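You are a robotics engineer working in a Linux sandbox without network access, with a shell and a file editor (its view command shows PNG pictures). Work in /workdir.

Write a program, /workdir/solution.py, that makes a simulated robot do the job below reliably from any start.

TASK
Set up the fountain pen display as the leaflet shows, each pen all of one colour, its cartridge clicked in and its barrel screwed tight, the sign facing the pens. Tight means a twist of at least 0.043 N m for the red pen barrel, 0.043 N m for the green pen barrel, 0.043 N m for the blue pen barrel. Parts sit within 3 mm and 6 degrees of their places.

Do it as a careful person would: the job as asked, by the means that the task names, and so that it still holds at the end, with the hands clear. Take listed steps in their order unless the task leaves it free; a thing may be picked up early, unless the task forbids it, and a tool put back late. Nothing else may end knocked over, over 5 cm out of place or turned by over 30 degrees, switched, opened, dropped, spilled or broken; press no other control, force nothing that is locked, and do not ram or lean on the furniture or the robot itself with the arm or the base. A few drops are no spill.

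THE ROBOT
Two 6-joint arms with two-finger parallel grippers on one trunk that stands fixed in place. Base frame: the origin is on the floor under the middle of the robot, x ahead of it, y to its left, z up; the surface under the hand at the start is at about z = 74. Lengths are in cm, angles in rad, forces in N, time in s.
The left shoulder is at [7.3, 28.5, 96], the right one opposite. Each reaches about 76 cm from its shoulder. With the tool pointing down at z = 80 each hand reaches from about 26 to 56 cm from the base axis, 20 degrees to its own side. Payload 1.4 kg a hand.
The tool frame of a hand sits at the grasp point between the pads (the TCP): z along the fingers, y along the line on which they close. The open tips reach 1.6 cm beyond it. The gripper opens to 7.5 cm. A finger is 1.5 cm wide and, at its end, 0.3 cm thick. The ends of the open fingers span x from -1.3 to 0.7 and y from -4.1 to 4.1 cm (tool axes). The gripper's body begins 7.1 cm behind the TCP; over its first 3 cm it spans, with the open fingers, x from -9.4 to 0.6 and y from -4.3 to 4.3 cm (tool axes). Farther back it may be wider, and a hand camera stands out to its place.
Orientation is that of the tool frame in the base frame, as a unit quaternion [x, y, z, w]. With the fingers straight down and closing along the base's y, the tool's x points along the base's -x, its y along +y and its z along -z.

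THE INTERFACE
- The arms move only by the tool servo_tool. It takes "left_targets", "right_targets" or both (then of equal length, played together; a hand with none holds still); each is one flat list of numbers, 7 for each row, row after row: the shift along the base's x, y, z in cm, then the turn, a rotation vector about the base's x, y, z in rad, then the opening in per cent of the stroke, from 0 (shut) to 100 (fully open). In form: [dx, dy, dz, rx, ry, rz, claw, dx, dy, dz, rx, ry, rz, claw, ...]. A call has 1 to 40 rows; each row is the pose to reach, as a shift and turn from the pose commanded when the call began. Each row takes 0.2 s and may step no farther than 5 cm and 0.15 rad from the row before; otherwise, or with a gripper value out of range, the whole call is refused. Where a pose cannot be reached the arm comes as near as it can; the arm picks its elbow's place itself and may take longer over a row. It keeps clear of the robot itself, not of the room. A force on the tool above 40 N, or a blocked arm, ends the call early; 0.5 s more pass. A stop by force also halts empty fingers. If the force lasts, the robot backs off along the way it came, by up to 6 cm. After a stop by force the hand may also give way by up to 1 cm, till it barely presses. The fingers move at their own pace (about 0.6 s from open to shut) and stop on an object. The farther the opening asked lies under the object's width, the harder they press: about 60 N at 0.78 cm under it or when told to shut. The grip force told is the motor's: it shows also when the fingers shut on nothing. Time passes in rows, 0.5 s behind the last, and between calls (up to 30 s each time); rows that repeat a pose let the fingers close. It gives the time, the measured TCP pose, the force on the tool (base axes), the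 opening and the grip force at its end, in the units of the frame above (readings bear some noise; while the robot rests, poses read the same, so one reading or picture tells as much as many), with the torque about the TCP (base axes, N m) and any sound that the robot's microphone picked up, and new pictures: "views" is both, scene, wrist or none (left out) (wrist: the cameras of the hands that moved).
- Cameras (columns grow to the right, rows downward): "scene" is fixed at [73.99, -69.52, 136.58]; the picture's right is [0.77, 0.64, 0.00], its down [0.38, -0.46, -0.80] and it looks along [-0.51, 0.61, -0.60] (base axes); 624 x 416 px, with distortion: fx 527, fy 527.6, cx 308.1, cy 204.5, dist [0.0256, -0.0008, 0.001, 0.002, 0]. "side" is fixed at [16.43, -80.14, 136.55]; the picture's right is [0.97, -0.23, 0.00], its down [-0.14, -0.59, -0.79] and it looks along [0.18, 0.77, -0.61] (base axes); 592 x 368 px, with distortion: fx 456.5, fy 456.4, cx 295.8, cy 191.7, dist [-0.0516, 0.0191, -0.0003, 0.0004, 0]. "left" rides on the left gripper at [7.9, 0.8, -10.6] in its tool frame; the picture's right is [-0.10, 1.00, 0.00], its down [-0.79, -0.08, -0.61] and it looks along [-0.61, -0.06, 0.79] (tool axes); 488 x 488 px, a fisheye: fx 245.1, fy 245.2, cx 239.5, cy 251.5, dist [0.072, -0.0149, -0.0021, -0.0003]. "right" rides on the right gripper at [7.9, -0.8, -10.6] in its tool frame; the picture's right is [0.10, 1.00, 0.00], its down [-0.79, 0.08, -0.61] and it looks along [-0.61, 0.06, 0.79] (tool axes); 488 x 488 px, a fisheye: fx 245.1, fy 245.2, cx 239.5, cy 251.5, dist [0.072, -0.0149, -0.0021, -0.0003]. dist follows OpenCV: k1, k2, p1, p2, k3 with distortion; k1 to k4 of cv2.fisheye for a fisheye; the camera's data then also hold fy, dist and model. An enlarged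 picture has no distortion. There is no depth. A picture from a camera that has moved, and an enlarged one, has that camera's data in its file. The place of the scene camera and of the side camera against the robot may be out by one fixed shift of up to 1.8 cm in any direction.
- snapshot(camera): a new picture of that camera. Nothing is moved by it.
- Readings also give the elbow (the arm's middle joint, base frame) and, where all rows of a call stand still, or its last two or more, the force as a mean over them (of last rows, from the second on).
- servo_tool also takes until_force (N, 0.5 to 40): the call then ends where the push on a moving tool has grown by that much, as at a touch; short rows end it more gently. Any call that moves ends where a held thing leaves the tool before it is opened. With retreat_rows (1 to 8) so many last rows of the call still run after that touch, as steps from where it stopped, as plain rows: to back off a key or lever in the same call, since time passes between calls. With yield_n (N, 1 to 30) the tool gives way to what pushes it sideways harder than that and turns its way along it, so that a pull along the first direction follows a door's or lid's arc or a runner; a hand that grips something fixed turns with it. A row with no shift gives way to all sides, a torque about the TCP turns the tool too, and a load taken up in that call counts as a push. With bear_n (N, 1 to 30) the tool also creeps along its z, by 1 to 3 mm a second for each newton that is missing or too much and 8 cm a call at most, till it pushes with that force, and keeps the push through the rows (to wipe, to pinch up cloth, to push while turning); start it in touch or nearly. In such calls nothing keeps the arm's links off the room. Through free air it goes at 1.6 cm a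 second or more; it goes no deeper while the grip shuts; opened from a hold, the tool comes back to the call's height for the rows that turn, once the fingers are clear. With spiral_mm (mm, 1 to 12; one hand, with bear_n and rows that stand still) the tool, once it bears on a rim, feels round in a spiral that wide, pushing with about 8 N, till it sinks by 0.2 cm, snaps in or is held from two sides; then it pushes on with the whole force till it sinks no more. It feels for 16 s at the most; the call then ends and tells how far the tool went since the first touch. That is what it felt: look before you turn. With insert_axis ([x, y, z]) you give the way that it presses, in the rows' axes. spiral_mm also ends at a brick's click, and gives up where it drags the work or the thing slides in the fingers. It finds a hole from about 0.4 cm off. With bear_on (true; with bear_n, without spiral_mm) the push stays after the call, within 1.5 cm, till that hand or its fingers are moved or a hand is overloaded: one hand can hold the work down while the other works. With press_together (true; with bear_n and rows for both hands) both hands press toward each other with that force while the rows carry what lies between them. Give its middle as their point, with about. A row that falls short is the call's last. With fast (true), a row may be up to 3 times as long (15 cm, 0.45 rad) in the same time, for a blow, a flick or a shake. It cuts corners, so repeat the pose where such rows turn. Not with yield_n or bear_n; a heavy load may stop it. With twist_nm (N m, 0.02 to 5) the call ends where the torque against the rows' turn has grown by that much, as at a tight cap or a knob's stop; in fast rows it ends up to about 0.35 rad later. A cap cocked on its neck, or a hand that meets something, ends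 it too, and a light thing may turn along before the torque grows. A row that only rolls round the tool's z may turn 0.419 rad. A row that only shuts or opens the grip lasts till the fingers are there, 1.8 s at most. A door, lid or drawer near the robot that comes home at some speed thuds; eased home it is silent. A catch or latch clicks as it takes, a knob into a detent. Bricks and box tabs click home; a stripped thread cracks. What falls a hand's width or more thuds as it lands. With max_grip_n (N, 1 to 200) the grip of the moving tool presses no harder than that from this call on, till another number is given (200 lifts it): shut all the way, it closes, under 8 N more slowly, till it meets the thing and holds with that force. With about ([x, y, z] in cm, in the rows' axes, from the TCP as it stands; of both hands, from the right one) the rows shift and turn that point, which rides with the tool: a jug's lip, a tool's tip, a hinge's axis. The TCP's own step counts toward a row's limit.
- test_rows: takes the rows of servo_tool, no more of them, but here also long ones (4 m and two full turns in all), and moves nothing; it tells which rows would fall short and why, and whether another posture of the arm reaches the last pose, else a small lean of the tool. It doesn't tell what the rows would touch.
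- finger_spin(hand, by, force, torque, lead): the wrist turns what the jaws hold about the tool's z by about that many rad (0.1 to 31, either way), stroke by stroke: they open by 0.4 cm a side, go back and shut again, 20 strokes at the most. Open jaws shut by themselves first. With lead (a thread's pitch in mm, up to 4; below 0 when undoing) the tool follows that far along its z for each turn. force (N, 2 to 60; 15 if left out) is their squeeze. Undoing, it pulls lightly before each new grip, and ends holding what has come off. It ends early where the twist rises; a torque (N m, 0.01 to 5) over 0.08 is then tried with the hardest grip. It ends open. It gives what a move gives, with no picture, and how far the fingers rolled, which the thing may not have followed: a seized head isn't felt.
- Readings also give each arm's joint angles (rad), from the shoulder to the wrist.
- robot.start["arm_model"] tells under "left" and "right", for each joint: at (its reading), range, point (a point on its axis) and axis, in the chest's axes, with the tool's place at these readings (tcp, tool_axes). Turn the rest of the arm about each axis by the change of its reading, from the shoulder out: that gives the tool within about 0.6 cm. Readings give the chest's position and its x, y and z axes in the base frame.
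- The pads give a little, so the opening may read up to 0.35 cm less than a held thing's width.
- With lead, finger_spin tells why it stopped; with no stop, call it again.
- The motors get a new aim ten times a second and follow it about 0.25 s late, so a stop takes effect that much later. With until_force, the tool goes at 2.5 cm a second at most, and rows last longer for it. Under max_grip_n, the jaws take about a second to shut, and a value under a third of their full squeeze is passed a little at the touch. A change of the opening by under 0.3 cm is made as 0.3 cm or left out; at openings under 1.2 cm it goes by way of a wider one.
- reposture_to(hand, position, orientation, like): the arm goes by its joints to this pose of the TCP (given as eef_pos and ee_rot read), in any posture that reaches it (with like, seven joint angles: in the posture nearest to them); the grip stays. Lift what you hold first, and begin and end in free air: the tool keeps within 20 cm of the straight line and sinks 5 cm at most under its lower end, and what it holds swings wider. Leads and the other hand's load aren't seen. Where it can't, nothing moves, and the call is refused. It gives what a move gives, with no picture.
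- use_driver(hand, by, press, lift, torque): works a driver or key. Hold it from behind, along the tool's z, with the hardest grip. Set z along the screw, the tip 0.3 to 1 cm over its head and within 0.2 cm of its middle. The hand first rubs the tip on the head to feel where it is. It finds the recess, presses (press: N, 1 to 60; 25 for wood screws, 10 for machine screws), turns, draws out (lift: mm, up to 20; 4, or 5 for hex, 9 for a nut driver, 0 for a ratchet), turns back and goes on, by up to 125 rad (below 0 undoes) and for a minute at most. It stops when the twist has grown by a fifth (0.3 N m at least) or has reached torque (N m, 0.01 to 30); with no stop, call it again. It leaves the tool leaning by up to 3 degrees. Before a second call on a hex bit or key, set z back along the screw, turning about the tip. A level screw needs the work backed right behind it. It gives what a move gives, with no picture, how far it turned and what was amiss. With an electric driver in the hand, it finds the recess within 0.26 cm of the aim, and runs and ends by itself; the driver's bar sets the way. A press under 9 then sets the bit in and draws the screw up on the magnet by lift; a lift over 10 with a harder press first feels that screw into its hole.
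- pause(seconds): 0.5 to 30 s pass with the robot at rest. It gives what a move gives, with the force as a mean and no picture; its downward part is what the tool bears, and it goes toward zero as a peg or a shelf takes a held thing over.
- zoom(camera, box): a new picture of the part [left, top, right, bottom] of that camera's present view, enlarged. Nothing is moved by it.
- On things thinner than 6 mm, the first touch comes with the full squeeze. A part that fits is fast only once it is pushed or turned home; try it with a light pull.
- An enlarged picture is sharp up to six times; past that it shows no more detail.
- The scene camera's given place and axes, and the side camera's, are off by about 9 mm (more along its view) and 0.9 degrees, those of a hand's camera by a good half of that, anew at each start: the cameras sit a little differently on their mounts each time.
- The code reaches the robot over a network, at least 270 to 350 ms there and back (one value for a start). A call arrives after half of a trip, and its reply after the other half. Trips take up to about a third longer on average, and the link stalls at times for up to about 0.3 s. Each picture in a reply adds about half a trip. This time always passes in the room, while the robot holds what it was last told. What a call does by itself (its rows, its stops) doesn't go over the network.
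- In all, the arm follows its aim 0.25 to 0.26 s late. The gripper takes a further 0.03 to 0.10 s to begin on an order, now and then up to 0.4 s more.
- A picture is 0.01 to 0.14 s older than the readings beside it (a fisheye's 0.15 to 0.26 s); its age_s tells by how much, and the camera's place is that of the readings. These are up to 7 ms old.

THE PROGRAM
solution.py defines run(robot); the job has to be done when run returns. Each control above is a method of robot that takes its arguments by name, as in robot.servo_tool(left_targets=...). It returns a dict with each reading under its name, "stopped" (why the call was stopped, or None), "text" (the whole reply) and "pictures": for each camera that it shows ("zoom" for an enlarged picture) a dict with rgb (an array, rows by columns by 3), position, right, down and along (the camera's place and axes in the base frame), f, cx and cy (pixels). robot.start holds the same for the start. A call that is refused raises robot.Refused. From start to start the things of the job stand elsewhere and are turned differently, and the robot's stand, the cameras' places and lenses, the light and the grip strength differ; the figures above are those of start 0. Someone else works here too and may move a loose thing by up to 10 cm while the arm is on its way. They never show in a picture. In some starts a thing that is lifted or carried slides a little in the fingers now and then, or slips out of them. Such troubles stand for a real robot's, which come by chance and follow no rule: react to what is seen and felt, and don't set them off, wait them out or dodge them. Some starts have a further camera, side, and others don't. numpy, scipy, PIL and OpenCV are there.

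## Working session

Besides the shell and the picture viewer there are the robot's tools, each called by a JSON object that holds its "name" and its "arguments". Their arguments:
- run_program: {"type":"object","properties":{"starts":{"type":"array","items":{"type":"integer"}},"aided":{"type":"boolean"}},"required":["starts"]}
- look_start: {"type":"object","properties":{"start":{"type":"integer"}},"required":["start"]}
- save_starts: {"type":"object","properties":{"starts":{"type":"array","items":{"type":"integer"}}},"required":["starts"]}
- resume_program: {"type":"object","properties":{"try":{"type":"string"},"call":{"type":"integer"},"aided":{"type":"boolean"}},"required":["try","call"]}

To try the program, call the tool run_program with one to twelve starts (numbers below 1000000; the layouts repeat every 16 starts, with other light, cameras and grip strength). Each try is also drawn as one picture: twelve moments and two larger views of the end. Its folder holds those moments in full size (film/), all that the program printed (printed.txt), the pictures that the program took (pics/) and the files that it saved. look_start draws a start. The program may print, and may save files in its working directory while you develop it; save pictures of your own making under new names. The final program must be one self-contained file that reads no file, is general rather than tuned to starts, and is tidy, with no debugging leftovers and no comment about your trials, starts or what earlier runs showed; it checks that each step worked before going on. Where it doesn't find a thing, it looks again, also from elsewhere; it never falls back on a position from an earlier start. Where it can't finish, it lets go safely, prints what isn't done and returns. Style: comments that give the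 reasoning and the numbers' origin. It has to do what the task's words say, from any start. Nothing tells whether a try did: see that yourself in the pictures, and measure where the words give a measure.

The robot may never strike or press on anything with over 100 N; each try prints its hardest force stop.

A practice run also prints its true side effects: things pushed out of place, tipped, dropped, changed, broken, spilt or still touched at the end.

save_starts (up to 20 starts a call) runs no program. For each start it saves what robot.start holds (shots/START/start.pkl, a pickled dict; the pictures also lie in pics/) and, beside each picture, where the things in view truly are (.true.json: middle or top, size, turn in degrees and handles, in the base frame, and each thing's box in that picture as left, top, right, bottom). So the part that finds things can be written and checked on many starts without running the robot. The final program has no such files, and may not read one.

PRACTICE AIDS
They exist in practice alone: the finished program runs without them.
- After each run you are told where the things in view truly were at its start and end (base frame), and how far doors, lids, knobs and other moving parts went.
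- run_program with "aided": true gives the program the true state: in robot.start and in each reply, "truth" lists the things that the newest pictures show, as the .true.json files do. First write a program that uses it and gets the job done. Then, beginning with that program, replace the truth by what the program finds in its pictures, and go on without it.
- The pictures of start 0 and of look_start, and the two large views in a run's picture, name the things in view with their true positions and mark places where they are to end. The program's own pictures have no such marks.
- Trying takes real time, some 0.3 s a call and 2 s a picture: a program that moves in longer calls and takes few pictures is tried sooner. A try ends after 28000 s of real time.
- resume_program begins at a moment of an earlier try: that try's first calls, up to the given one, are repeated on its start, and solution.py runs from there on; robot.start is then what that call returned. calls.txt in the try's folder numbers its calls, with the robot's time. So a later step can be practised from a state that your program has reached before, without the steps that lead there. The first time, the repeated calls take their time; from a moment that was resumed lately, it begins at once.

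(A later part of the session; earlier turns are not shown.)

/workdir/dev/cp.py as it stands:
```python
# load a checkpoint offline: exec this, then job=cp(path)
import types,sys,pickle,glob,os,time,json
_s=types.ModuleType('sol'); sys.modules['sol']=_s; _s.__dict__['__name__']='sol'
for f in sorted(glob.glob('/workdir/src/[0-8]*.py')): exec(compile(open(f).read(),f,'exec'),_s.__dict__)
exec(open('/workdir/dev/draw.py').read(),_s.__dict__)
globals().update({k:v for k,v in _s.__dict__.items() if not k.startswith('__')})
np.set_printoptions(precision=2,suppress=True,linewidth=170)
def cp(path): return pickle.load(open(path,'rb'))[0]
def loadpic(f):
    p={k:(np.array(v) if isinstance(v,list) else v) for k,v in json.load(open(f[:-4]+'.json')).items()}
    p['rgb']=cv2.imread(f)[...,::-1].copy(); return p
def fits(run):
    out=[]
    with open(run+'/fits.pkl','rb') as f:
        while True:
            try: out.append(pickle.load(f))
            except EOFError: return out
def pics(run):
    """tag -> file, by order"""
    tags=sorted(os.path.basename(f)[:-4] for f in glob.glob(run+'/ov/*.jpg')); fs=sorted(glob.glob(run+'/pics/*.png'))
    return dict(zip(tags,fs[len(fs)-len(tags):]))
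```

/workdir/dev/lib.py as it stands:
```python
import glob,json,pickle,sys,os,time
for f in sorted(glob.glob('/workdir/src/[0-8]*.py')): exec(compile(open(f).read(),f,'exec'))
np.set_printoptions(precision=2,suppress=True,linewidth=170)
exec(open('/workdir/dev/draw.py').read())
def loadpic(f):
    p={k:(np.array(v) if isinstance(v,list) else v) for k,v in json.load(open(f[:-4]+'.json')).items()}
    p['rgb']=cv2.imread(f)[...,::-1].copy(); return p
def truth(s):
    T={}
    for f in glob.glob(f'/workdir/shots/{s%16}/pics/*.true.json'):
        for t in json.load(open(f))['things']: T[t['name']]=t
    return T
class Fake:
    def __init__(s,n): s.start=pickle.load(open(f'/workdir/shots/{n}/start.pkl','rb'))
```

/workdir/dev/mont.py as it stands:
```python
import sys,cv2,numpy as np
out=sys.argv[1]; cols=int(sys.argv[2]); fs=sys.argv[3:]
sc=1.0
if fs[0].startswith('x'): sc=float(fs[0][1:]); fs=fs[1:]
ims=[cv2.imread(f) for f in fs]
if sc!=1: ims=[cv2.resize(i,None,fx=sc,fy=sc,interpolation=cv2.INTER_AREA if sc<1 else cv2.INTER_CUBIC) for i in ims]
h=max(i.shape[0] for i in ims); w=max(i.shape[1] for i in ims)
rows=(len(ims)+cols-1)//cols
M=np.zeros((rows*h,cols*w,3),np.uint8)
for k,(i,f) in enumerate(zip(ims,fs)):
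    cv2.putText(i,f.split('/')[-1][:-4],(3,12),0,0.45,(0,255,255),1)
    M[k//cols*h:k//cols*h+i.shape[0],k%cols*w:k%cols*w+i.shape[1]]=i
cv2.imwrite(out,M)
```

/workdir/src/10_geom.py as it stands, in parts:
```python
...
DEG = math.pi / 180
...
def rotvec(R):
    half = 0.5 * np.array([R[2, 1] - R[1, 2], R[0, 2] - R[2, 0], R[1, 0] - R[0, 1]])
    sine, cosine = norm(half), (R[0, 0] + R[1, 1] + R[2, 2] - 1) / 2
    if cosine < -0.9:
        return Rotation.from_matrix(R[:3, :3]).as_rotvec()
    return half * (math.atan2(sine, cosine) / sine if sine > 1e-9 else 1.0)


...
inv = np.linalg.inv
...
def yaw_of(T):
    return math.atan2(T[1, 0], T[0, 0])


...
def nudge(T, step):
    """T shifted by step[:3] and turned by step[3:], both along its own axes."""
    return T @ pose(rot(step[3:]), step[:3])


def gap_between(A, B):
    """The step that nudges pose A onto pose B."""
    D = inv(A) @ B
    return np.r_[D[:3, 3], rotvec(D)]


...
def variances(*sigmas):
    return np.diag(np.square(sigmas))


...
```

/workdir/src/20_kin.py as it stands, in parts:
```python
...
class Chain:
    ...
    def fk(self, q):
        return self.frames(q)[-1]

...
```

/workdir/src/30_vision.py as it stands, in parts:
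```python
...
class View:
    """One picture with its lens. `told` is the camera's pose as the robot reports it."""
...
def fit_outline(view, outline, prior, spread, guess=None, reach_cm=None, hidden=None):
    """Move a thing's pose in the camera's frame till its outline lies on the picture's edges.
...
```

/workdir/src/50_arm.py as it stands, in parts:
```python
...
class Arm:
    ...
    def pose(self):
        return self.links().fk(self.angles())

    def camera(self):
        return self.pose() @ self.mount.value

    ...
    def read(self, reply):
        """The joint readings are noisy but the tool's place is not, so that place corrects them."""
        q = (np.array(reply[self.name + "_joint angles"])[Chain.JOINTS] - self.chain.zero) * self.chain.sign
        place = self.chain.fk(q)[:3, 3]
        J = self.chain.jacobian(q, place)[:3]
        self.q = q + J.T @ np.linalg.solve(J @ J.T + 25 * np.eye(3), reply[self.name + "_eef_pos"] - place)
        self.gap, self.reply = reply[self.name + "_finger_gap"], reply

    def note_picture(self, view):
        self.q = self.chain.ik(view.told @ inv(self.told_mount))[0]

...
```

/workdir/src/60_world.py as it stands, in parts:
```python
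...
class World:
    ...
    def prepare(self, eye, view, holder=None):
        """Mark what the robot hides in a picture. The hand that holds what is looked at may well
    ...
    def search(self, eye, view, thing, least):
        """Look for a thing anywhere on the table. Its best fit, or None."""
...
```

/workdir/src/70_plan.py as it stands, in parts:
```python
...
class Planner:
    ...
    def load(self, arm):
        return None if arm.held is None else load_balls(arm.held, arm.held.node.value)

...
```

```bash
cd /workdir && cat dev/L dev/ov.py dev/draw.py dev/ed.py; sed -n 1,110p runs/023_start4/log.txt | cut -c1-190
```

```text
#!/bin/bash
# dev/L [run] [from-pattern]: the log of a run, short
d=$(ls -d /workdir/runs/${1:-}* | tail -1); echo $d
if [ -n "$2" ]; then sed -n "/$2/,\$p" $d/log.txt; else cat $d/log.txt; fi | grep -v '  = \|^  File\|^    .*[~^]\{3\}\|^    try: return' | sed 's/  */ /g;s/\[ /[/g;s/ \]/]/g;s/\. / /g;s/\.\]/]/g' | cut -c1-170
exec(open('/workdir/dev/lib.py').read())
NAME={'stand':'wooden pen stand','nib holder':'nib holder','barrel holder':'barrel holder','bottle':'square ink bottle','leaflet':'fountain pen leaflet','sign':'header sign'}
def tpose(th,tr):
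    n=NAME.get(th.name,th.name.replace('cartridge','ink cartridge').replace(' barrel',' pen barrel'))
    t=tr[n]; x,y,z=t['centre']; yaw=t['yaw']*DEG
    if isinstance(th,Nib): return upright(x,y,z,yaw-math.pi/2)@spin(1,math.pi/2)@shift(z=-2.9)
    if isinstance(th,(Rod,Sign,Bottle)): return upright(x,y,t['foot_top_z'][0],yaw)
    return th.resting(x,y,yaw)
def fitfree(v,th,T0,uv=None,sp=(0.5,0.08)):
    T=inv(v.told)@T0
    if uv is not None:   # uv: pixel of the thing's middle
        c=apply(T,np.mean([np.add(b[1],b[2])/2 for b in th.boxes],axis=0)); d=norm(c); r=unit(np.r_[(np.array(uv)-v.centre)/v.f,1])
        T=pose(swing(unit(c),r))@T
    best=None
    rolls=np.arange(0,60,15)*DEG if isinstance(th,Nib) else [0]
    for r in rolls:
      for k in range(5):
        g=shift(*(np.random.default_rng(k).normal(size=3)*0.3*(k>0)))@T@spin(2,r)
        f=fit_outline(v,th.outline,g,variances(*[sp[0]*2]*3,*[sp[1]]*3),None,0.6)
        if best is None or f.score>best.score: best=f
    return best
def true_world(s):
    w=World(Fake(s)); tr=truth(s); Z=1e-6*np.eye(6)
    for th in w.things:
        if th is w.leaflet: continue
        par={Cartridge:w.barrel_holder,Barrel:w.barrel_holder,Sign:w.nib_holder}.get(type(th))
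        T=tpose(th,tr) if th is not w.sign else w.nib_holder.pose()@NibHolder.SIGN
        w.put(th,par,T if par is None else inv(par.pose())@T,Z)
    e=w.fixed[0]
    w.observe(e,e.lens,w.stand)
    if not w.locate(e,e.lens,w.leaflet,0.4): print('no leaflet')
    return w
def plan_map(w,x0=18,x1=78,y0=-12,y1=56,sc=7,text=''):
    im=np.full((int((x1-x0)*sc),int((y1-y0)*sc),3),40,np.uint8)
    px=lambda P:np.c_[(y1-P[:,1])*sc,(x1-P[:,0])*sc]
    for y in(30,-30):
        for r in(50,60): cv2.circle(im,tuple(int(v) for v in px(np.array([[6,y]]))[0]),r*sc,(70,70,70),1)
    for th in w.known():
        col={'red':(255,60,60),'green':(60,255,60),'blue':(90,140,255)}.get(getattr(th,'colour',''),(200,200,200))
        for T,lo,hi in th.placed_boxes():
            cv2.polylines(im,[cv2.convexHull((16*px(apply(T,box_corners(lo,hi)))).astype(np.int32))],True,col,1,cv2.LINE_AA,4)
    cv2.putText(im,text,(3,14),0,0.5,(255,255,0),1)
    return im
def draw(view,items,sc=1.0,gamma=0.75,text=None):
    """items: (outline fn, T in camera frame)"""
    im=(255*(view.rgb/255)**gamma).astype(np.uint8)
    im[view.hidden>0]=im[view.hidden>0]*0.85+np.array([22,0,22])
    im=cv2.resize(im,None,fx=sc,fy=sc,interpolation=cv2.INTER_CUBIC if sc>=1 else cv2.INTER_AREA)
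    for it in items:
        outline,T=it[:2]; col=it[2] if len(it)>2 else (0,255,255)
        P=apply(T,outline(inv(T)[:3,3])[:,:3]); P=P[P[:,2]>1]
        for u in view.pixels(P):
            x,y=(int(round(x)) for x in np.clip((u+.5)*sc-.5,-99,9999))
            if sc*view.f[0]/np.linalg.norm(T[:3,3])>12: cv2.circle(im,(x,y),1,col,-1)
            elif 0<=x<im.shape[1] and 0<=y<im.shape[0]: im[y,x]=col
    if text:
        for k,l in enumerate(text.split('\n')):
            cv2.putText(im,l,(3,12+13*k),0,0.42,(0,0,0),3); cv2.putText(im,l,(3,12+13*k),0,0.42,(255,255,0),1)
    return im
def sheet(ims,cols,out='/workdir/dev/a.png'):
    h=max(i.shape[0] for i in ims); w=max(i.shape[1] for i in ims); rows=(len(ims)+cols-1)//cols
    M=np.zeros((rows*h,cols*w,3),np.uint8)
    for k,i in enumerate(ims): M[k//cols*h:k//cols*h+i.shape[0],k%cols*w:k%cols*w+i.shape[1]]=i
    cv2.imwrite(out,M[...,::-1])
def sub(p,*pairs):
    import glob
    p=glob.glob('/workdir/src/%s*'%p)[0] if not p.startswith('/') else p
    s=open(p).read()
    for a,b in zip(pairs[::2],pairs[1::2]):
        assert s.count(a)==1,(p,s.count(a),a)
        s=s.replace(a,b)
    open(p,'w').write(s)
def between(p,a,b,new):
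    import glob
    p=glob.glob('/workdir/src/%s*'%p)[0]; s=open(p).read()
    assert s.count(a)==1,(p,s.count(a),a)
    i=s.index(a); j=s.index(b,i+1) if b else len(s)
    open(p,'w').write(s[:i]+new+s[j:])
   0    0  > survey
   0    0   > find [stand,barrel holder,nib holder,leaflet]
   1    5      left 20 rows at [23. 50. 99.] miss mm [ 0.1  0.3 -0.4] q [-2  6 -4  3 -3  2]
   2    8      right 9 rows at [ 23.  -49.9  99.1] miss mm [0.4 0.7 0.7] q [ 2  0 -2  4 -2 -3]
   4    8      scene sees stand 1.00/318 su 0.7 d [ 0.  -5.8 -6.8] r [0.2 0.1 0. ]
   5    8      scene sees barrel holder 0.93/309 su 1.1 d [-0.   0.4  0.4] r [-0.1  0.1  0. ]
   6    8      scene sees nib holder 0.95/258 su 0.8 d [0.  0.4 0.4] r [ 0. -0. -0.]
   7    8      scene sees leaflet 0.81/116 su 1.6 d [-0.   0.2  0.3] r [-0.1  0.  -0. ]
   8    8   > recognise scene <sol.View object at 0x7f15e95b2550> stand
   8    8      scene sees stand 1.00/318 su 0.8 d [-0.  -0.1 -0.2] r [-0.  0.  0.]
   9    8   > recognise side <sol.View object at 0x7f15e95976b0> stand
   9    8      side sees stand 1.00/318 su 1.1 d [ 3.4  7.8 -4.8] r [-0.3 -0.4  0.5]
   9    8   > read_colours scene
  10    8      scene sees barrel holder 0.93/224 su 0.7 d [0.  0.  0.1] r [-0.  0.  0.]
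  10    8   > calibrate left
  10    8    > go_and_see left [54.16 -1.82 76.  ]
  11   18       left 23 rows at [46.  2. 96.] miss mm [-0.2  1.4  4. ] q [  1 -14  10  -2  -3  -3]
  12   18    > recognise left <sol.View object at 0x7f15d9632f90> stand
  12   18       left MISSES stand 0.36/317
  12   18       left sees stand 1.00/310 su 1.2 d [ 3.9 36.3 12.9] r [-4.2  3.3  1. ]
  12   18      left sees nib holder 0.96/54 su 1.9 d [ 0.8 -2.2  4.3] r [ 0.7 -0.3 -0.2]
  12   18      left MISSES barrel holder 0.85/176
  13   18      left sees stand 1.00/311 su 4.4 d [0.8 0.3 0.7] r [-0.3  0.2 -0.1]
  13   18    > go_and_see left [42.62 29.77 75.9 ]
  14   25       left 17 rows at [43.5 25.4 99.3] miss mm [ 0.2 -0.2 -2.9] q [ -3  15 -10  10  -4   0]
  15   25    > recognise left <sol.View object at 0x7f15d73f0ef0> nib holder
  15   25       left MISSES nib holder 0.12/214
  15   25    > go_and_see left [42.62 29.77 75.9 ]
  16   27       left 4 rows at [43.4 27.6 93.4] miss mm [-0.   0.4 -1.6] q [ 3  8 -4  4  5  1]
  17   27    > recognise left <sol.View object at 0x7f15d71e4110> nib holder
  17   27       left MISSES nib holder 0.15/213
  17   27    > go_and_see left [54.14 -0.1  76.  ]
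  19   38       left 28 rows at [53.2  4.4 93.7] miss mm [-0.8  0.4  5.2] q [ -1 -19  14  -7  -6  -6]
  20   38    > recognise left <sol.View object at 0x7f15d71e4410> stand
  20   38       left sees stand 1.00/269 su 3.2 d [ 7.5 -1.5 -2.7] r [-1.7  0.7  0.7]
  20   38      left sees barrel holder 0.98/164 su 2.5 d [ 0.9 -1.   0.2] r [0.3 0.1 0.2]
  21   38      left sees barrel holder 1.00/164 su 2.6 d [0.3 0.1 0.1] r [ 0.1 -0.1  0. ]
  21   38      left sees stand 0.97/281 su 1.8 d [0.1 0.2 0. ] r [-0.2  0.1  0. ]
  21   38    > go_and_see left [53.47 -0.77 76.01]
  22   44       left 22 rows at [38.3 -4.4 94. ] miss mm [ 0.9 -0.6 -3.9] q [ 3  8  2 -8  8 10]
  23   44    > recognise left <sol.View object at 0x7f15d9ddbb70> stand
  23   44       left MISSES stand 0.29/318
  23   44    > go_and_see left [41.37 28.91 75.89]
  24   49       left 13 rows at [42.2 26.5 93.6] miss mm [-0.3 -1.3  0.8] q [-4  3 -7  8  0  1]
  25   49    > recognise left <sol.View object at 0x7f15d71a3b10> nib holder
  25   49       left MISSES nib holder 0.13/213
  25   49    > go_and_see left [53.47 -0.77 76.01]
  26   54       left 15 rows at [27.3 -6.4 93.2] miss mm [ 1.4 -1.3  1.5] q [ 4 -2 -4 -4  6  2]
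  27   54    > recognise left <sol.View object at 0x7f15d71a3bb0> stand
  27   54       left MISSES stand 0.52/318
  27   54    > go_and_see left [53.47 -0.77 76.01]
  28   56       left 3 rows at [24.  -6.4 93.8] miss mm [-1.2  3.6 -7.5] q [-1  6 21 -6 -1 -1]
  29   56    > recognise left <sol.View object at 0x7f15d71a3b10> stand
  29   56       left MISSES stand 0.38/318
  29   56   > calibrate right
  29   56    > go_and_see right [53.47 -0.77 76.01]
  30   63       left 25 rows at [23.2 50.1 99.3] miss mm [1.7 1.1 3.5] q [ -3   1 -16   7  -2  -6]
  31   68       right 22 rows at [45.1 -4.5 95.8] miss mm [-1.4 -1.5 -1.2] q [-1 -8 19 -6  0  3]
  32   68    > recognise right <sol.View object at 0x7f15d71a3bb0> stand
  32   68       right MISSES stand 0.25/318
  32   68       right sees stand 1.00/318 su 1.2 d [-11.9 -13.1  -7.3] r [1.7 0.6 2.1]
  32   68      right sees barrel holder 0.87/90 su 0.7 d [ 0.4  0.  -0.3] r [ 0.  -0.  -0.1]
  32   68      right sees nib holder 0.99/196 su 2.1 d [-0.1  0.9 -1.6] r [-0.2  0.2  0.1]
  33   68      right sees barrel holder 1.00/38 su 1.7 d [ 0.1 -0.1  0.3] r [0. 0. 0.]
  33   68      right sees stand 1.00/318 su 2.0 d [0.3 0.  0.1] r [ 0.1  0.  -0. ]
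  33   68    > go_and_see right [ 45.37 -25.34  74.99]
  34   75       right 16 rows at [ 43.1 -15.1  97. ] miss mm [ 2.   0.6 -0.7] q [-1  7 -7 -2 -1 -4]
  35   75    > recognise right <sol.View object at 0x7f15d71ebed0> barrel holder
  35   75       right sees barrel holder 0.91/201 su 0.7 d [ 2.1  1.2 -0.1] r [0.2 0.  0.1]
  35   75      right sees stand 1.00/235 su 0.5 d [ 0.1 -0.1  0.4] r [-0.  0. -0.]
  36   75      right sees barrel holder 0.96/201 su 1.0 d [0.9 0.6 0.4] r [ 0.  -0.1  0.1]
  36   75    > go_and_see right [ 45.56 -25.42  74.99]
  37   84       right 35 rows at [ 43.3 -22.3  96.4] miss mm [ 1.3 -0.1  0.3] q [ 1  3 -6 -1  5  4]
  38   84    > recognise right <sol.View object at 0x7f15d71a3b10> barrel holder
  38   84       right sees barrel holder 1.00/120 su 1.0 d [0.9 0.1 0. ] r [-0.1 -0.1 -0.1]
  38   84      right sees stand 1.00/294 su 2.5 d [-0.5 -1.7  0.8] r [ 0.1  0.3 -0.1]
  38   84      right sees nib holder 1.00/95 su 1.7 d [ 0.3 -0.8  0.7] r [ 0.1 -0.1  0.1]
  39   84      right sees stand 0.98/60 su 1.2 d [0.  0.1 0. ] r [-0.  0.  0.]
  39   84      right sees barrel holder 1.00/130 su 3.0 d [0.2 0.3 0. ] r [-0.1 -0.   0. ]
  39   84    > go_and_see right [53.72 -0.99 76.01]
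  40   87       right 9 rows at [ 52.5 -16.7  96.1] miss mm [-1.6 -1.3  2.1] q [-1 -8  2  7  7  0]
  41   87    > recognise right <sol.View object at 0x7f15d71a3bb0> stand
  41   87       right sees stand 1.00/318 su 0.6 d [ 0.7 -0.6  0.2] r [ 0.2 -0.1 -0. ]
  41   87      right sees nib holder 0.98/249 su 1.7 d [ 0.2 -0.1 -0. ] r [-0. -0.  0.]
  42   87      right MISSES nib holder 0.73/71
  42   87      right sees stand 1.00/318 su 3.2 d [ 0.3 -0.2  0.7] r [ 0. -0.  0.]
  42   87   > find [bottle,red nib unit,green nib unit,blue nib unit]
  43   95      right 18 rows at [ 23.2 -50.1  98.9] miss mm [ 2.5 -1.  -0.9] q [ -1   7  -5  -4 -10  -3]
  45   95      scene sees bottle 0.75/125 su 1.5 d [0. 0. 0.] r [-0. -0.  0.]
  46   95      scene sees red nib unit 0.84/91 su 0.6 d [-0.4  1.2 -1.1] r [-0.1  0.1 -1.7]
  47   95      search scene green nib unit none
  48   95      scene sees green nib unit 0.73/133 su 0.8 d [ 0.1 -0.8  0.6] r [ 0. -0. -0.]
  49   95      search scene blue nib unit none
  50   95      search scene blue nib unit none
  52   95      search side blue nib unit none
  52   95    > go_and_see left [58. 24. 74.]
  53  107       left 19 rows at [57.8 26.5 93.2] miss mm [-2.4  0.5  3.3] q [  1 -10   5   8   1   0]
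  55  107      left sees blue nib unit 0.82/91 su 1.7 d [ 0.1 -1.5  3.7] r [-0.  -0.2  1. ]
  55  107    = stand [53.74 -0.87 78.01] yaw 103.9 lean 0.0 None
  55  107    = nib holder [41.56 28.76 77.79] yaw -92.5 lean 0.0 None
  55  107    = barrel holder [ 45.69 -25.28  75.99] yaw -96.3 lean 0.0 None
  55  107    = leaflet [69.17 13.44 74.  ] yaw -98.5 lean 0.1 None
  55  107    = sign [45.06 28.61 76.79] yaw -92.5 lean 3.0 nib holder
  55  107    = bottle [ 59.56 -18.7   74.  ] yaw 50.3 lean 0.0 None
  55  107    = red nib unit [46.07 17.07 74.72] yaw -196.0 lean 90.1 None
  55  107    = green nib unit [40.52 -0.15 74.74] yaw 68.7 lean 90.0 None
  55  107    = blue nib unit [58.59 23.99 74.72] yaw -32.3 lean 90.0 None
  55  107    = red cartridge [ 42.13 -30.12  76.89] yaw -96.3 lean 0.0 barrel holder
  55  107    = green cartridge [ 43.27 -19.78  76.9 ] yaw -96.3 lean 0.0 barrel holder
  55  107    = blue cartridge [ 42.7  -24.95  76.9 ] yaw -96.3 lean 0.0 barrel holder
```

```bash
cd /workdir && cat dev/lib.py; ls runs/023_start4 runs/023_start4/pics | head -80; cat > dev/an10.py <<'E'
exec(open('/workdir/dev/cp.py').read())
run='/workdir/runs/023_start4'
job=cp(run+'/cp_0.pkl'); w=job.world
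P=pics(run); arm=w.arms[0]
tr={t['name']:t for t in json.load(open(glob.glob('/workdir/shots/4/pics/*scene*.true.json')[0]))} if 0 else None
out=[]
for tag,f in P.items():
    if 'left' not in tag or int(tag[:4])>30: continue
    v=View(loadpic(f)); arm.note_picture(v); arm.slack[:]=0; arm.gap=7.5
    for th in (w.stand,w.nib_holder,w.barrel_holder):
        k=th.known; th.known=False
        ft=w.search(arm,v,th,0.8); th.known=k
        if ft is None: continue
        C=th.pose()@inv(ft.T)
        print(tag,th.name,'%.2f/%d'%(ft.agree,ft.seen),'q',arm.q.round(2),'cam',C[:3,3],'vs told',(C-v.told)[:3,3],rotvec(C[:3,:3]@v.told[:3,:3].T)/DEG,'vs belief',(C-arm.camera())[:3,3],rotvec(C[:3,:3]@arm.camera()[:3,:3].T)/DEG)
        out.append((tag,th.name,arm.q.copy(),ft))
pickle.dump(out,open('dev/an10.pkl','wb'))
print(arm.offset.value/DEG, gap_between(arm.chain.base,arm.foot.value), gap_between(arm.told_mount,arm.mount.value))
E
python dev/an10.py
```

```text
import glob,json,pickle,sys,os,time
for f in sorted(glob.glob('/workdir/src/[0-8]*.py')): exec(compile(open(f).read(),f,'exec'))
np.set_printoptions(precision=2,suppress=True,linewidth=170)
exec(open('/workdir/dev/draw.py').read())
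def loadpic(f):
    p={k:(np.array(v) if isinstance(v,list) else v) for k,v in json.load(open(f[:-4]+'.json')).items()}
    p['rgb']=cv2.imread(f)[...,::-1].copy(); return p
def truth(s):
    T={}
    for f in glob.glob(f'/workdir/shots/{s%16}/pics/*.true.json'):
        for t in json.load(open(f))['things']: T[t['name']]=t
    return T
class Fake:
    def __init__(s,n): s.start=pickle.load(open(f'/workdir/shots/{n}/start.pkl','rb'))
runs/023_start4:
calls.txt
cp_0.pkl
film
film.png
fits.pkl
log.txt
ov
pics
printed.txt
solution.py

runs/023_start4/pics:
000_left.json
000_left.png
000_right.json
000_right.png
000_scene.json
000_scene.png
000_side.json
000_side.png
004_scene.json
004_scene.png
005_zoom.json
005_zoom.png
006_zoom.json
006_zoom.png
007_zoom.json
007_zoom.png
008_zoom.json
008_zoom.png
009_zoom.json
009_zoom.png
010_zoom.json
010_zoom.png
011_zoom.json
011_zoom.png
014_left.json
014_left.png
015_zoom.json
015_zoom.png
018_left.json
018_left.png
020_left.json
020_left.png
024_left.json
024_left.png
025_zoom.json
025_zoom.png
028_left.json
028_left.png
031_left.json
031_left.png
034_left.json
034_left.png
036_left.json
036_left.png
041_right.json
041_right.png
042_zoom.json
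042_zoom.png
045_right.json
045_right.png
046_zoom.json
046_zoom.png
049_right.json
049_right.png
050_zoom.json
050_zoom.png
052_right.json
052_right.png
053_zoom.json
053_zoom.png
056_scene.json
056_scene.png
057_zoom.json
057_zoom.png
058_zoom.json
058_zoom.png
059_zoom.json
0012_left stand 1.00/311 q [-0.61  0.9   0.58  1.39 -0.03 -0.09] cam [ 36.92   8.99 104.95] vs told [-0.4   1.21  0.81] [2.97 6.47 0.7 ] vs belief [ 0.25  0.02 -0.09] [0.09 0.2  0.27]
0012_left barrel holder 0.86/219 q [-0.61  0.9   0.58  1.39 -0.03 -0.09] cam [ 37.12   8.84 104.91] vs told [-0.2   1.06  0.77] [3.22 6.42 0.5 ] vs belief [ 0.45 -0.13 -0.13] [0.33 0.16 0.05]
0013_left stand 1.00/312 q [-0.61  0.91  0.58  1.39 -0.03 -0.09] cam [ 36.78   8.99 104.88] vs told [-0.54  1.22  0.74] [2.97 6.34 0.64] vs belief [ 0.11  0.03 -0.15] [0.09 0.08 0.2 ]
0015_left nib holder 0.95/192 q [-0.04  0.44  1.2   1.4  -0.04 -1.62] cam [ 46.05  18.32 110.3 ] vs told [ 1.3   2.03 -0.02] [-1.64  6.75  2.5 ] vs belief [ 2.34  1.46 -0.16] [ 0.07 -0.23  1.94]
0017_left nib holder 1.00/149 q [ 0.02  0.43  1.45  1.15 -0.02 -1.57] cam [ 46.2   20.45 104.44] vs told [ 1.19  1.79 -0.07] [-1.77  6.62  2.42] vs belief [ 2.16  1.33 -0.27] [ 0.35 -0.28  1.86]
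0020_left stand 1.00/269 q [-0.38  0.91  0.75  1.05  0.7   1.06] cam [53.52 16.42 95.88] vs told [-1.62  1.28 -0.66] [1.54 6.54 0.74] vs belief [-0.2   0.22 -0.17] [0.28 0.39 0.23]
0020_left barrel holder 0.99/206 q [-0.38  0.91  0.75  1.05  0.7   1.06] cam [53.35 16.57 96.02] vs told [-1.79  1.43 -0.52] [1.51 6.58 1.11] vs belief [-0.37  0.37 -0.02] [0.27 0.42 0.61]
0021_left barrel holder 0.97/204 q [-0.38  0.91  0.75  1.05  0.7   1.06] cam [53.46 16.48 95.98] vs told [-1.68  1.34 -0.57] [1.63 6.7  0.94] vs belief [-0.27  0.29 -0.07] [0.38 0.54 0.43]
0023_left stand 1.00/318 q [-0.92  0.62  1.18  0.96 -0.47 -1.01] cam [28.8  -5.02 99.08] vs told [1.86 2.35 0.05] [4.66 5.29 2.29] vs belief [ 2.18  0.82 -0.29] [ 0.02 -0.09  1.86]
0023_left barrel holder 0.90/225 q [-0.92  0.62  1.18  0.96 -0.47 -1.01] cam [28.89 -4.99 99.25] vs told [1.95 2.38 0.22] [4.93 5.53 2.21] vs belief [ 2.27  0.84 -0.13] [0.28 0.16 1.78]
0025_left nib holder 1.00/189 q [ 0.01  0.34  1.58  1.1  -0.03 -1.55] cam [ 43.8   19.98 104.23] vs told [ 1.22  1.63 -0.05] [-1.59  6.63  2.22] vs belief [ 2.15  1.21 -0.3 ] [ 0.46 -0.28  1.66]
0027_left stand 0.96/318 q [-1.26  0.45  1.54  0.88 -0.79 -1.36] cam [16.77 -8.1  94.89] vs told [ 2.34  1.78 -0.31] [6.07 3.24 3.27] vs belief [ 2.2   0.16 -0.41] [-0.11 -0.35  2.57]
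0027_left nib holder 0.98/230 q [-1.26  0.45  1.54  0.88 -0.79 -1.36] cam [16.85 -7.08 94.97] vs told [ 2.42  2.8  -0.23] [5.4  3.48 1.96] vs belief [ 2.28  1.17 -0.33] [-0.82 -0.04  1.3 ]
0027_left barrel holder 0.86/291 q [-1.26  0.45  1.54  0.88 -0.79 -1.36] cam [16.62 -7.43 94.91] vs told [ 2.19  2.45 -0.29] [6.1  3.12 2.51] vs belief [ 2.05  0.82 -0.39] [-0.11 -0.42  1.8 ]
0029_left stand 0.88/318 q [-1.34  0.45  1.5   1.02 -0.8  -1.48] cam [13.33 -8.17 95.35] vs told [ 2.27  1.69 -0.29] [6.47 2.71 3.33] vs belief [ 2.    0.06 -0.5 ] [ 0.04 -0.4   2.48]
0029_left barrel holder 0.88/285 q [-1.34  0.45  1.5   1.02 -0.8  -1.48] cam [13.29 -7.52 95.44] vs told [ 2.23  2.34 -0.2 ] [6.48 2.75 2.68] vs belief [ 1.97  0.71 -0.41] [ 0.04 -0.32  1.84]
[ 1.22  1.27 -2.03  7.8   1.19  0.39] [ 0.13 -0.45 -0.53 -0.01 -0.    0.  ] [0.11 0.23 0.01 0.   0.   0.  ]
```

```bash
cd /workdir && cat > dev/an11.py <<'E'
exec(open('/workdir/dev/cp.py').read())
from scipy.optimize import least_squares
run='/workdir/runs/023_start4'
job=cp(run+'/cp_0.pkl'); w=job.world; arm=w.arms[0]
out=pickle.load(open('dev/an10.pkl','rb'))
th={t.name:t for t in w.things}
sig=np.r_[0.9,0.6,0.6,0.01,0.016,0.001,[3.5*DEG]*6,.4,.4,.4,.007,.007,.007]
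def cam(x,q):
    L=copy.copy(arm.chain); L.base=nudge(arm.chain.base,x[:6]); return L.fk(q+x[6:12])@nudge(arm.told_mount,x[12:18])
def res(x,show=False):
    r=[x/sig*0.3]
    for tag,n,q,f in out:
        if f.agree<0.94: continue
        C=th[n].pose()@inv(f.T); M=cam(x,q)
        d=np.r_[(C-M)[:3,3]/0.15,rotvec(C[:3,:3]@M[:3,:3].T)/DEG/0.3]; r.append(d)
        if show: print(tag,n,d*(.15,.15,.15,.3,.3,.3))
    return np.concatenate(r)
s=least_squares(res,np.zeros(18)); res(s.x,1); print(s.x[:3],s.x[3:6]/DEG,s.x[6:12]/DEG,s.x[12:15],s.x[15:]/DEG); print(s.x/sig)
for t in (w.stand,w.nib_holder,w.barrel_holder): print(t.name,t.pose()[:3,3],yaw_of(t.pose())/DEG)
for f in glob.glob('/workdir/shots/4/pics/*scene*.true.json'):
    for t in json.load(open(f))['things']:
        if 'holder' in t['name'] or 'stand' in t['name']: print(t['name'],t['centre'],t['yaw'])
E
python dev/an11.py; grep -n "= left\|= right" runs/023_start*/log.txt | cut -c1-200
```

```text
0012_left stand [-0.18 -0.19  0.3  -0.09  0.27 -1.01]
0013_left stand [-0.32 -0.18  0.24 -0.08  0.15 -1.08]
0015_left nib holder [ 0.04  0.21  0.11 -0.13 -0.04  0.59]
0017_left nib holder [-0.    0.05 -0.03  0.17 -0.07  0.51]
0020_left stand [ 0.17 -0.15 -0.3   0.06 -0.2  -0.71]
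0020_left barrel holder [-0.    0.01 -0.15  0.06 -0.17 -0.34]
0021_left barrel holder [ 0.1  -0.08 -0.2   0.17 -0.04 -0.52]
0023_left stand [0.32 0.4  0.19 0.22 0.01 0.72]
0025_left nib holder [ 0.02 -0.04 -0.04  0.28 -0.07  0.32]
0027_left stand [-0.1  -0.52 -0.1   0.26 -0.3   1.56]
0027_left nib holder [-0.02  0.5  -0.02 -0.45 -0.    0.28]
[1.1  1.15 1.78] [ 0.17 -0.38  0.  ] [ 1.32  0.86 -0.03  5.98  1.61 -0.87] [-1.01 -1.14  1.47] [0.24 0.12 0.35]
[ 1.22  1.91  2.96  0.3  -0.41  0.01  0.38  0.25 -0.01  1.71  0.46 -0.25 -2.54 -2.85  3.68  0.6   0.3   0.88]
stand [53.74 -0.87 78.01] 103.92923333860413
nib holder [41.56 28.76 77.79] -92.46588918632442
barrel holder [ 45.69 -25.28  75.99] -96.29046850048515
wooden pen stand [53.5, -2.1, 76.0] 103.0
nib holder [41.7, 27.7, 75.9] -93.0
barrel holder [45.0, -26.4, 75.8] -97.0
runs/023_start0/log.txt:124:  74  158    = left offsets [ 1.48 -0.28  0.58  0.72 -0.32  7.48] sd [0.37 0.34 0.58 0.51 0.25 0.21] foot [-1.26 -0.63 -0.05  4.26 -3.92 -0.03]
runs/023_start0/log.txt:125:  74  158    = right offsets [ 1.22  0.37  0.8   3.22  0.17 -1.1 ] sd [0.38 0.47 1.15 1.17 0.26 0.24] foot [  1.4    0.3    0.11  -2.88 -11.01   0.01]
runs/023_start0/log.txt:197:  85  179    = left offsets [ 1.39 -0.16  0.69  0.56 -0.46  7.48] sd [0.33 0.31 0.47 0.43 0.19 0.17] foot [-1.42 -0.6  -0.03  0.16 -5.52 -0.04]
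runs/023_start0/log.txt:198:  85  179    = right offsets [ 1.21  0.36  0.8   3.23  0.18 -1.09] sd [0.36 0.47 1.15 1.17 0.26 0.24] foot [  1.23   0.33   0.1   -2.82 -11.03   0.01]
runs/023_start10/log.txt:112:  48   88    = left offsets [ 1.7  -1.16  3.78  1.37  0.08  1.05] sd [0.37 0.59 1.08 1.   0.28 0.27] foot [  0.5   -0.3    0.39  -5.85 -10.24   0.07]
runs/023_start10/log.txt:113:  48   88    = right offsets [ 1.77  2.25 -0.73  0.94  2.02 -2.86] sd [0.39 0.7  0.87 0.64 0.24 0.24] foot [-0.31  0.18  0.64  6.25 -9.19  0.02]
runs/023_start10/log.txt:491: 189  354    = left offsets [1.58 0.01 1.74 2.93 0.18 0.72] sd [0.33 0.45 0.4  0.33 0.2  0.18] foot [  0.35  -0.22  -0.15  -3.97 -18.75   0.11]
runs/023_start10/log.txt:492: 189  354    = right offsets [ 2.02  1.54 -0.95  1.69  1.98 -3.08] sd [0.33 0.32 0.23 0.12 0.12 0.12] foot [ 0.13  0.12  0.24  1.56 -6.17  0.01]
runs/023_start4/log.txt:114:  55  107    = left offsets [ 1.22  1.27 -2.03  7.8   1.19  0.39] sd [0.46 1.12 1.28 0.9  0.38 0.43] foot [ 0.13 -0.45 -0.53 -7.12 -1.83  0.05]
runs/023_start4/log.txt:115:  55  107    = right offsets [ 0.88  2.02 -1.56 -1.6   0.82  2.77] sd [0.43 0.63 1.25 1.   0.31 0.23] foot [ -0.58   0.27   0.3    5.54 -13.38  -0.02]
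runs/023_start4/log.txt:172:  57  115    = left offsets [ 1.21  1.24 -2.03  7.82  1.18  0.41] sd [0.46 1.12 1.28 0.9  0.38 0.43] foot [ 0.14 -0.45 -0.53 -6.89 -1.36  0.05]
runs/023_start4/log.txt:173:  57  115    = right offsets [ 0.89  2.02 -1.57 -1.6   0.82  2.77] sd [0.43 0.63 1.25 1.   0.31 0.23] foot [ -0.59   0.27   0.3    5.55 -13.38  -0.02]
runs/023_start5/log.txt:105:  51  104    = left offsets [ 1.51 -0.29  0.48  2.65 -0.65  2.1 ] sd [0.39 0.44 0.82 0.77 0.25 0.24] foot [ -0.93   0.09  -0.1  -10.19   2.96   0.02]
runs/023_start5/log.txt:106:  51  104    = right offsets [ 1.37  1.66 -1.82  1.02  0.01  0.45] sd [0.41 0.55 1.28 1.01 0.3  0.23] foot [-0.6   0.13  0.01  3.52 -9.61 -0.01]
runs/023_start5/log.txt:439: 176  339    = left offsets [ 1.54 -0.43  0.28  2.72 -0.39  2.21] sd [0.34 0.38 0.29 0.28 0.18 0.16] foot [-0.83  0.31 -0.13 -5.31  4.16  0.  ]
runs/023_start5/log.txt:440: 176  339    = right offsets [ 1.47  1.5  -0.66  0.08 -0.02  0.79] sd [0.34 0.34 0.27 0.16 0.12 0.14] foot [ -0.53   0.16   0.34   1.87 -10.89  -0.01]
runs/023_start8/log.txt:93:  42   80    = left offsets [ 0.26  1.06  0.29 -2.12  1.6  -5.85] sd [0.43 0.62 0.62 0.69 0.27 0.22] foot [ -1.12   0.15   0.44   6.64 -13.91  -0.01]
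runs/023_start8/log.txt:94:  42   80    = right offsets [0.28 0.47 0.19 0.73 1.42 0.08] sd [0.43 0.57 0.6  0.64 0.25 0.23] foot [ -0.03  -0.28  -0.12   2.79 -13.05   0.02]
runs/023_start8/log.txt:163:  50  101    = left offsets [ 0.26  1.    0.11 -1.9   1.54 -5.83] sd [0.42 0.6  0.48 0.49 0.25 0.2 ] foot [ -1.09   0.18   0.32   5.45 -13.55  -0.02]
runs/023_start8/log.txt:164:  50  101    = right offsets [0.28 0.47 0.18 0.73 1.42 0.08] sd [0.43 0.57 0.6  0.64 0.25 0.23] foot [ -0.02  -0.23  -0.12   2.75 -13.06   0.02]
runs/023_start9/log.txt:102:  45   97    = left offsets [-1.45 -0.2   0.14 -0.03 -0.52 -4.28] sd [0.42 0.69 1.01 0.76 0.32 0.28] foot [ 1.05  0.29  0.06  3.78  0.82 -0.02]
runs/023_start9/log.txt:103:  45   97    = right offsets [-1.13  1.21 -0.29  4.05 -0.53  5.  ] sd [0.39 0.43 0.73 0.64 0.26 0.23] foot [  1.15  -0.77  -0.27  -0.45 -16.06  -0.05]
runs/023_start9/log.txt:289: 117  227    = left offsets [-1.16 -0.27 -0.34  0.49 -0.59 -4.19] sd [0.37 0.6  0.6  0.36 0.27 0.24] foot [ 0.95  0.12 -0.2   1.45  1.01 -0.02]
runs/023_start9/log.txt:290: 117  227    = right offsets [-0.96  1.03  0.21  3.87 -0.65  4.76] sd [0.33 0.36 0.43 0.33 0.16 0.16] foot [  1.34  -0.8   -0.2   -2.07 -18.17  -0.06]
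```

```bash
cd /workdir && sed -n 1,32p runs/023_start4/calls.txt | cut -c1-200; cat runs/023_start4/printed.txt | head; python - <<'E'
import json
for n in ('014_left','015_zoom','018_left','024_left','028_left'):
    d=json.load(open('/workdir/runs/023_start4/pics/%s.json'%n)); print(n,{k:v for k,v in d.items() if k not in('dist',)})
E
python dev/mont.py dev/a.png 3 runs/023_start4/pics/{014,018,020,024,028,031}_left.png
```

```text
1 4.8 s servo_tool
2 7.6 s servo_tool
3 7.9 s snapshot
4 8.5 s zoom
5 9.2 s zoom
6 9.9 s zoom
7 10.6 s zoom
8 11.3 s zoom
9 11.8 s zoom
10 12.2 s zoom
11 17.8 s servo_tool
12 18.1 s snapshot
13 18.8 s zoom
14 25.0 s servo_tool
15 25.3 s snapshot
16 27.3 s servo_tool
17 27.6 s snapshot
18 36.9 s servo_tool
19 38.0 s servo_tool
20 38.3 s snapshot
21 38.8 s zoom
22 44.2 s servo_tool
23 44.5 s snapshot
24 49.3 s servo_tool
25 49.6 s snapshot
26 54.3 s servo_tool
27 54.6 s snapshot
28 56.4 s servo_tool
29 56.7 s snapshot
30 63.1 s servo_tool
31 68.4 s servo_tool
32 68.7 s snapshot
EXC Trouble('the green nib unit is not where it was')
calls 57 pics 38 t 115 cpu 8
014_left {'position': [37.32, 7.78, 104.14], 'right': [0.5759, 0.8171, 0.0286], 'down': [0.4784, -0.3652, 0.7986], 'along': [0.663, -0.4463, -0.6011], 'f': 245.1, 'cx': 239.5, 'cy': 251.5, 'fy': 245.2, 'model': 'fisheye', 'age_s': 0.189}
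015_zoom {'position': [37.32, 7.77, 104.14], 'right': [0.576, 0.817, 0.0286], 'down': [0.4784, -0.3652, 0.7986], 'along': [0.6629, -0.4463, -0.6011], 'f': 530.4, 'cx': 195.6, 'cy': 418.8, 'age_s': 0.184}
018_left {'position': [44.75, 16.29, 110.32], 'right': [-0.9918, 0.0845, -0.0959], 'down': [0.0035, 0.7675, 0.641], 'along': [0.1278, 0.6355, -0.7614], 'f': 245.1, 'cx': 239.5, 'cy': 251.5, 'fy': 245.2, 'model': 'fisheye', 'age_s': 0.189}
024_left {'position': [55.14, 15.14, 96.54], 'right': [0.9854, -0.0641, 0.1575], 'down': [-0.1638, -0.1073, 0.9807], 'along': [-0.046, -0.9921, -0.1162], 'f': 245.1, 'cx': 239.5, 'cy': 251.5, 'fy': 245.2, 'model': 'fisheye', 'age_s': 0.181}
028_left {'position': [26.94, -7.37, 99.03], 'right': [-0.0756, 0.9965, -0.0372], 'down': [0.3057, 0.0587, 0.9503], 'along': [0.9492, 0.0604, -0.309], 'f': 245.1, 'cx': 239.5, 'cy': 251.5, 'fy': 245.2, 'model': 'fisheye', 'age_s': 0.195}
```

View /workdir/runs/023_start4/film.png

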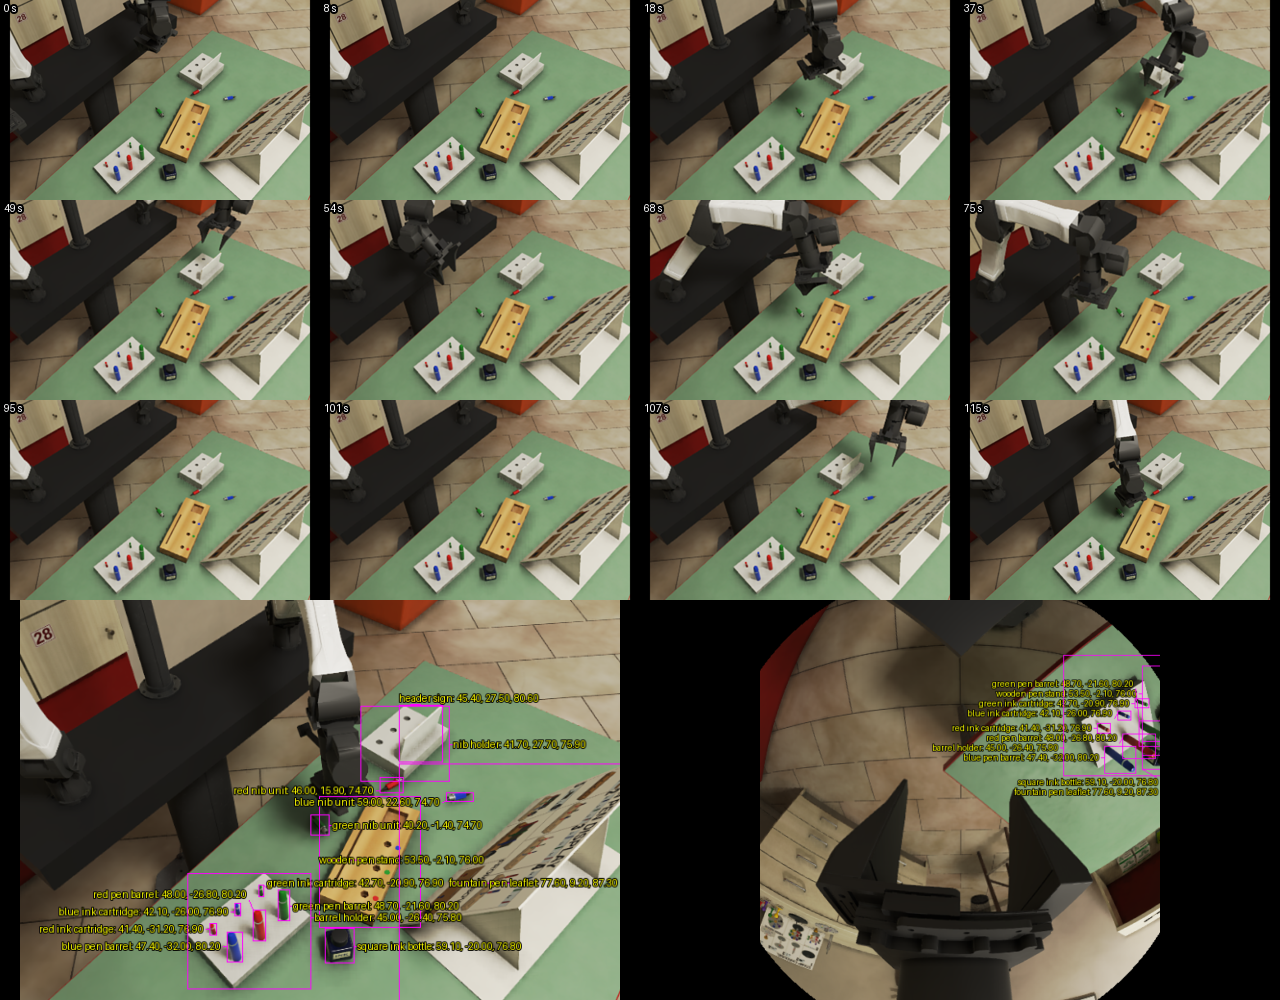

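```bash
cd /workdir && cat > dev/an11.py <<'E'
exec(open('/workdir/dev/cp.py').read())
from scipy.optimize import least_squares
run='/workdir/runs/023_start4'
job=cp(run+'/cp_0.pkl'); w=job.world; arm=w.arms[0]
P=pics(run)
out=pickle.load(open('dev/an10.pkl','rb'))
th={t.name:t for t in w.things}
# refit freely in 6 dof
obs=[]
for tag,n,q,f in out:
    if f.agree<0.94: continue
    v=View(loadpic(P[tag])); w.prepare(arm,v)
    g=fit_outline(v,th[n].outline,f.T,variances(2,2,2,.1,.1,.1),None,0.3)
    C=th[n].pose()@inv(g.T); C0=th[n].pose()@inv(f.T)
    print(tag,n,'%.2f'%g.agree,(C-C0)[:3,3],rotvec(C[:3,:3]@C0[:3,:3].T)/DEG)
    obs.append((tag,n,q,g))
sig=np.r_[0.9,0.6,0.6,0.01,0.016,0.001,[3.5*DEG]*6,.2,.2,.2,.007,.007,.007]
def cam(x,q):
    L=copy.copy(arm.chain); L.base=nudge(arm.chain.base,x[:6]); return L.fk(q+x[6:12])@nudge(arm.mount.value,x[12:18])
def solve(extra,ne,label):
    def res(x,show=False):
        r=[x[:18]/sig,x[18:]/0.1]
        for k,(tag,n,q,f) in enumerate(obs):
            C=th[n].pose()@inv(f.T); M=cam(x,q+extra(x[18:],k,q))
            d=gap_between(f.T,inv(M)@th[n].pose())
            r.append(d/(.08,.08,.08,.004,.004,.004))
            if show: print('  ',tag,n,d*(1,1,1,57,57,57))
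        return np.concatenate(r)
    s=least_squares(res,np.zeros(18+ne)); print(label,'cost %.0f'%s.cost,s.x[:3],s.x[3:6]/DEG,s.x[6:12]/DEG,s.x[12:15],s.x[18:]/DEG)
    return res,s
res,s=solve(lambda e,k,q:0,0,'base'); res(s.x,1)
for j in range(6): solve(lambda e,k,q:np.eye(6)[j]*e[k],len(obs),'free J%d'%(j+1))
solve(lambda e,k,q:e*q,6,'gain')
E
python dev/an11.py
```

```text
0012_left stand 1.00 [-0.12  0.09 -0.26] [-0.17 -0.42 -0.11]
0013_left stand 1.00 [-0.1   0.02 -0.16] [-0.04 -0.31 -0.05]
0015_left nib holder 0.92 [-0.56 -0.61 -0.41] [ 1.13 -0.74 -0.37]
0017_left nib holder 1.00 [-0.18 -0.43 -0.25] [ 0.9  -0.21 -0.29]
0020_left stand 1.00 [ 0.03 -0.03 -0.01] [ 0.02  0.09 -0.01]
0020_left barrel holder 0.97 [ 0.22 -0.22  0.01] [ 0.24  0.39 -0.15]
0021_left barrel holder 0.96 [ 0.18 -0.14 -0.02] [ 0.14  0.38 -0.08]
0023_left stand 1.00 [-0.13  0.33 -0.36] [-0.27 -0.62 -0.41]
0025_left nib holder 1.00 [-0.21 -0.31 -0.21] [ 0.68 -0.33 -0.13]
0027_left stand 0.95 [-0.15  0.94 -0.38] [-0.42 -0.56 -1.12]
0027_left nib holder 0.94 [ 0.27  0.09 -0.11] [0.12 0.16 0.18]
base cost 291 [1.73 1.05 0.66] [ 0.78 -0.36  0.  ] [ 0.73 -1.58  2.31  5.79  1.49 -2.08] [-0.9  -0.96  1.17] []
   0012_left stand [-0.27  0.63  0.06  0.35  0.41 -1.01]
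   0013_left stand [-0.25  0.74  0.08  0.31  0.29 -1.02]
   0015_left nib holder [-0.03  0.05 -0.01  0.37  0.03  0.32]
   0017_left nib holder [-0.07  0.11  0.05 -0.12  0.06  0.32]
   0020_left stand [-0.21 -0.22 -0.31 -0.19  0.34 -0.43]
   0020_left barrel holder [ 0.08  0.17 -0.18 -0.06 -0.07 -0.2 ]
   0021_left barrel holder [ 0.08  0.11 -0.24 -0.17 -0.08 -0.31]
   0023_left stand [ 0.49 -0.64  0.19 -0.01  0.2   0.51]
   0025_left nib holder [-0.04  0.2   0.15  0.   -0.02  0.29]
   0027_left stand [ 0.25 -0.07  0.29 -0.31  0.23  0.76]
   0027_left nib holder [-0.2  -0.21 -0.05 -0.64 -0.34  0.78]
free J1 cost 50 [ 1.74  0.98 -0.51] [ 0.37 -0.15  0.  ] [ 0.56 -0.46 -1.    7.9   1.16 -1.71] [-0.5  -0.66  0.57] [-0.91 -0.98  0.5   0.52 -0.52 -0.41 -0.46  1.09  0.47  0.96  1.23]
free J2 cost 250 [ 1.98  0.84 -0.5 ] [ 1.23 -0.28  0.  ] [ 1.18 -2.43  2.15  6.98  2.32 -1.68] [-1.04 -0.7   1.1 ] [-0.45 -0.43 -0.81 -0.66 -0.04  0.08  0.17 -0.93 -0.9  -1.52 -1.01]
free J3 cost 232 [ 1.75  0.07 -0.45] [-0.15  0.94  0.  ] [ 1.3  -3.72  2.58  6.35  0.5  -1.27] [-0.9  -0.53  0.93] [ 1.15  1.21 -0.56 -0.61  0.77  1.03  1.14  0.99 -0.74  1.18  1.35]
free J4 cost 247 [1.94 0.88 0.15] [ 0.64 -0.13  0.  ] [ 0.58 -2.2   2.62  4.93  1.05 -2.48] [-0.94 -0.67  0.98] [1.42 1.52 1.24 1.25 0.29 0.46 0.57 1.63 1.11 1.88 1.83]
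free J5 cost 105 [ 2.    1.27 -0.34] [1.41 0.61 0.  ] [ 0.2  -2.7   1.1   6.68  1.2  -2.31] [-0.71 -0.5   0.78] [ 1.61  1.67  0.03  0.1   1.13  1.08  1.07 -1.36  0.2  -1.31 -1.01]
free J6 cost 227 [1.71 0.89 0.65] [ 0.76 -0.58  0.  ] [ 0.95 -1.12  2.    6.12  1.56 -1.52] [-0.88 -0.92  1.17] [ 0.84  0.91 -0.68 -0.69  0.46 -0.22 -0.14 -1.13 -0.72 -1.46 -1.24]
gain cost 229 [ 1.78  0.96 -0.22] [0.7  0.01 0.  ] [ 0.58 -3.06  0.04  6.67  1.5  -1.73] [-0.97 -0.66  1.  ] [-0.53  1.82  0.87  0.42  0.12  0.39]
```

```bash
cd /workdir && ls runs/023_start4/film; python - <<'E'
import cv2,glob,numpy as np
fs=sorted(glob.glob('/workdir/runs/023_start4/film/*'))
ims=[cv2.imread(f) for f in fs]; print([i.shape for i in ims])
d=[np.clip(np.abs(i.astype(int)-ims[0].astype(int))*5,0,255).astype(np.uint8) for i in (ims[2],ims[3],ims[4],ims[5])]
cv2.imwrite('/workdir/dev/a.png',np.vstack([np.hstack(d[:2]),np.hstack(d[2:])]))
E
```

```text
00_0s.png
01_8s.png
02_18s.png
03_37s.png
04_49s.png
05_54s.png
06_68s.png
07_75s.png
08_95s.png
09_101s.png
10_107s.png
11_115s.png
[(400, 640, 3), (400, 640, 3), (400, 640, 3), (400, 640, 3), (400, 640, 3), (400, 640, 3), (400, 640, 3), (400, 640, 3), (400, 640, 3), (400, 640, 3), (400, 640, 3), (400, 640, 3)]
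```

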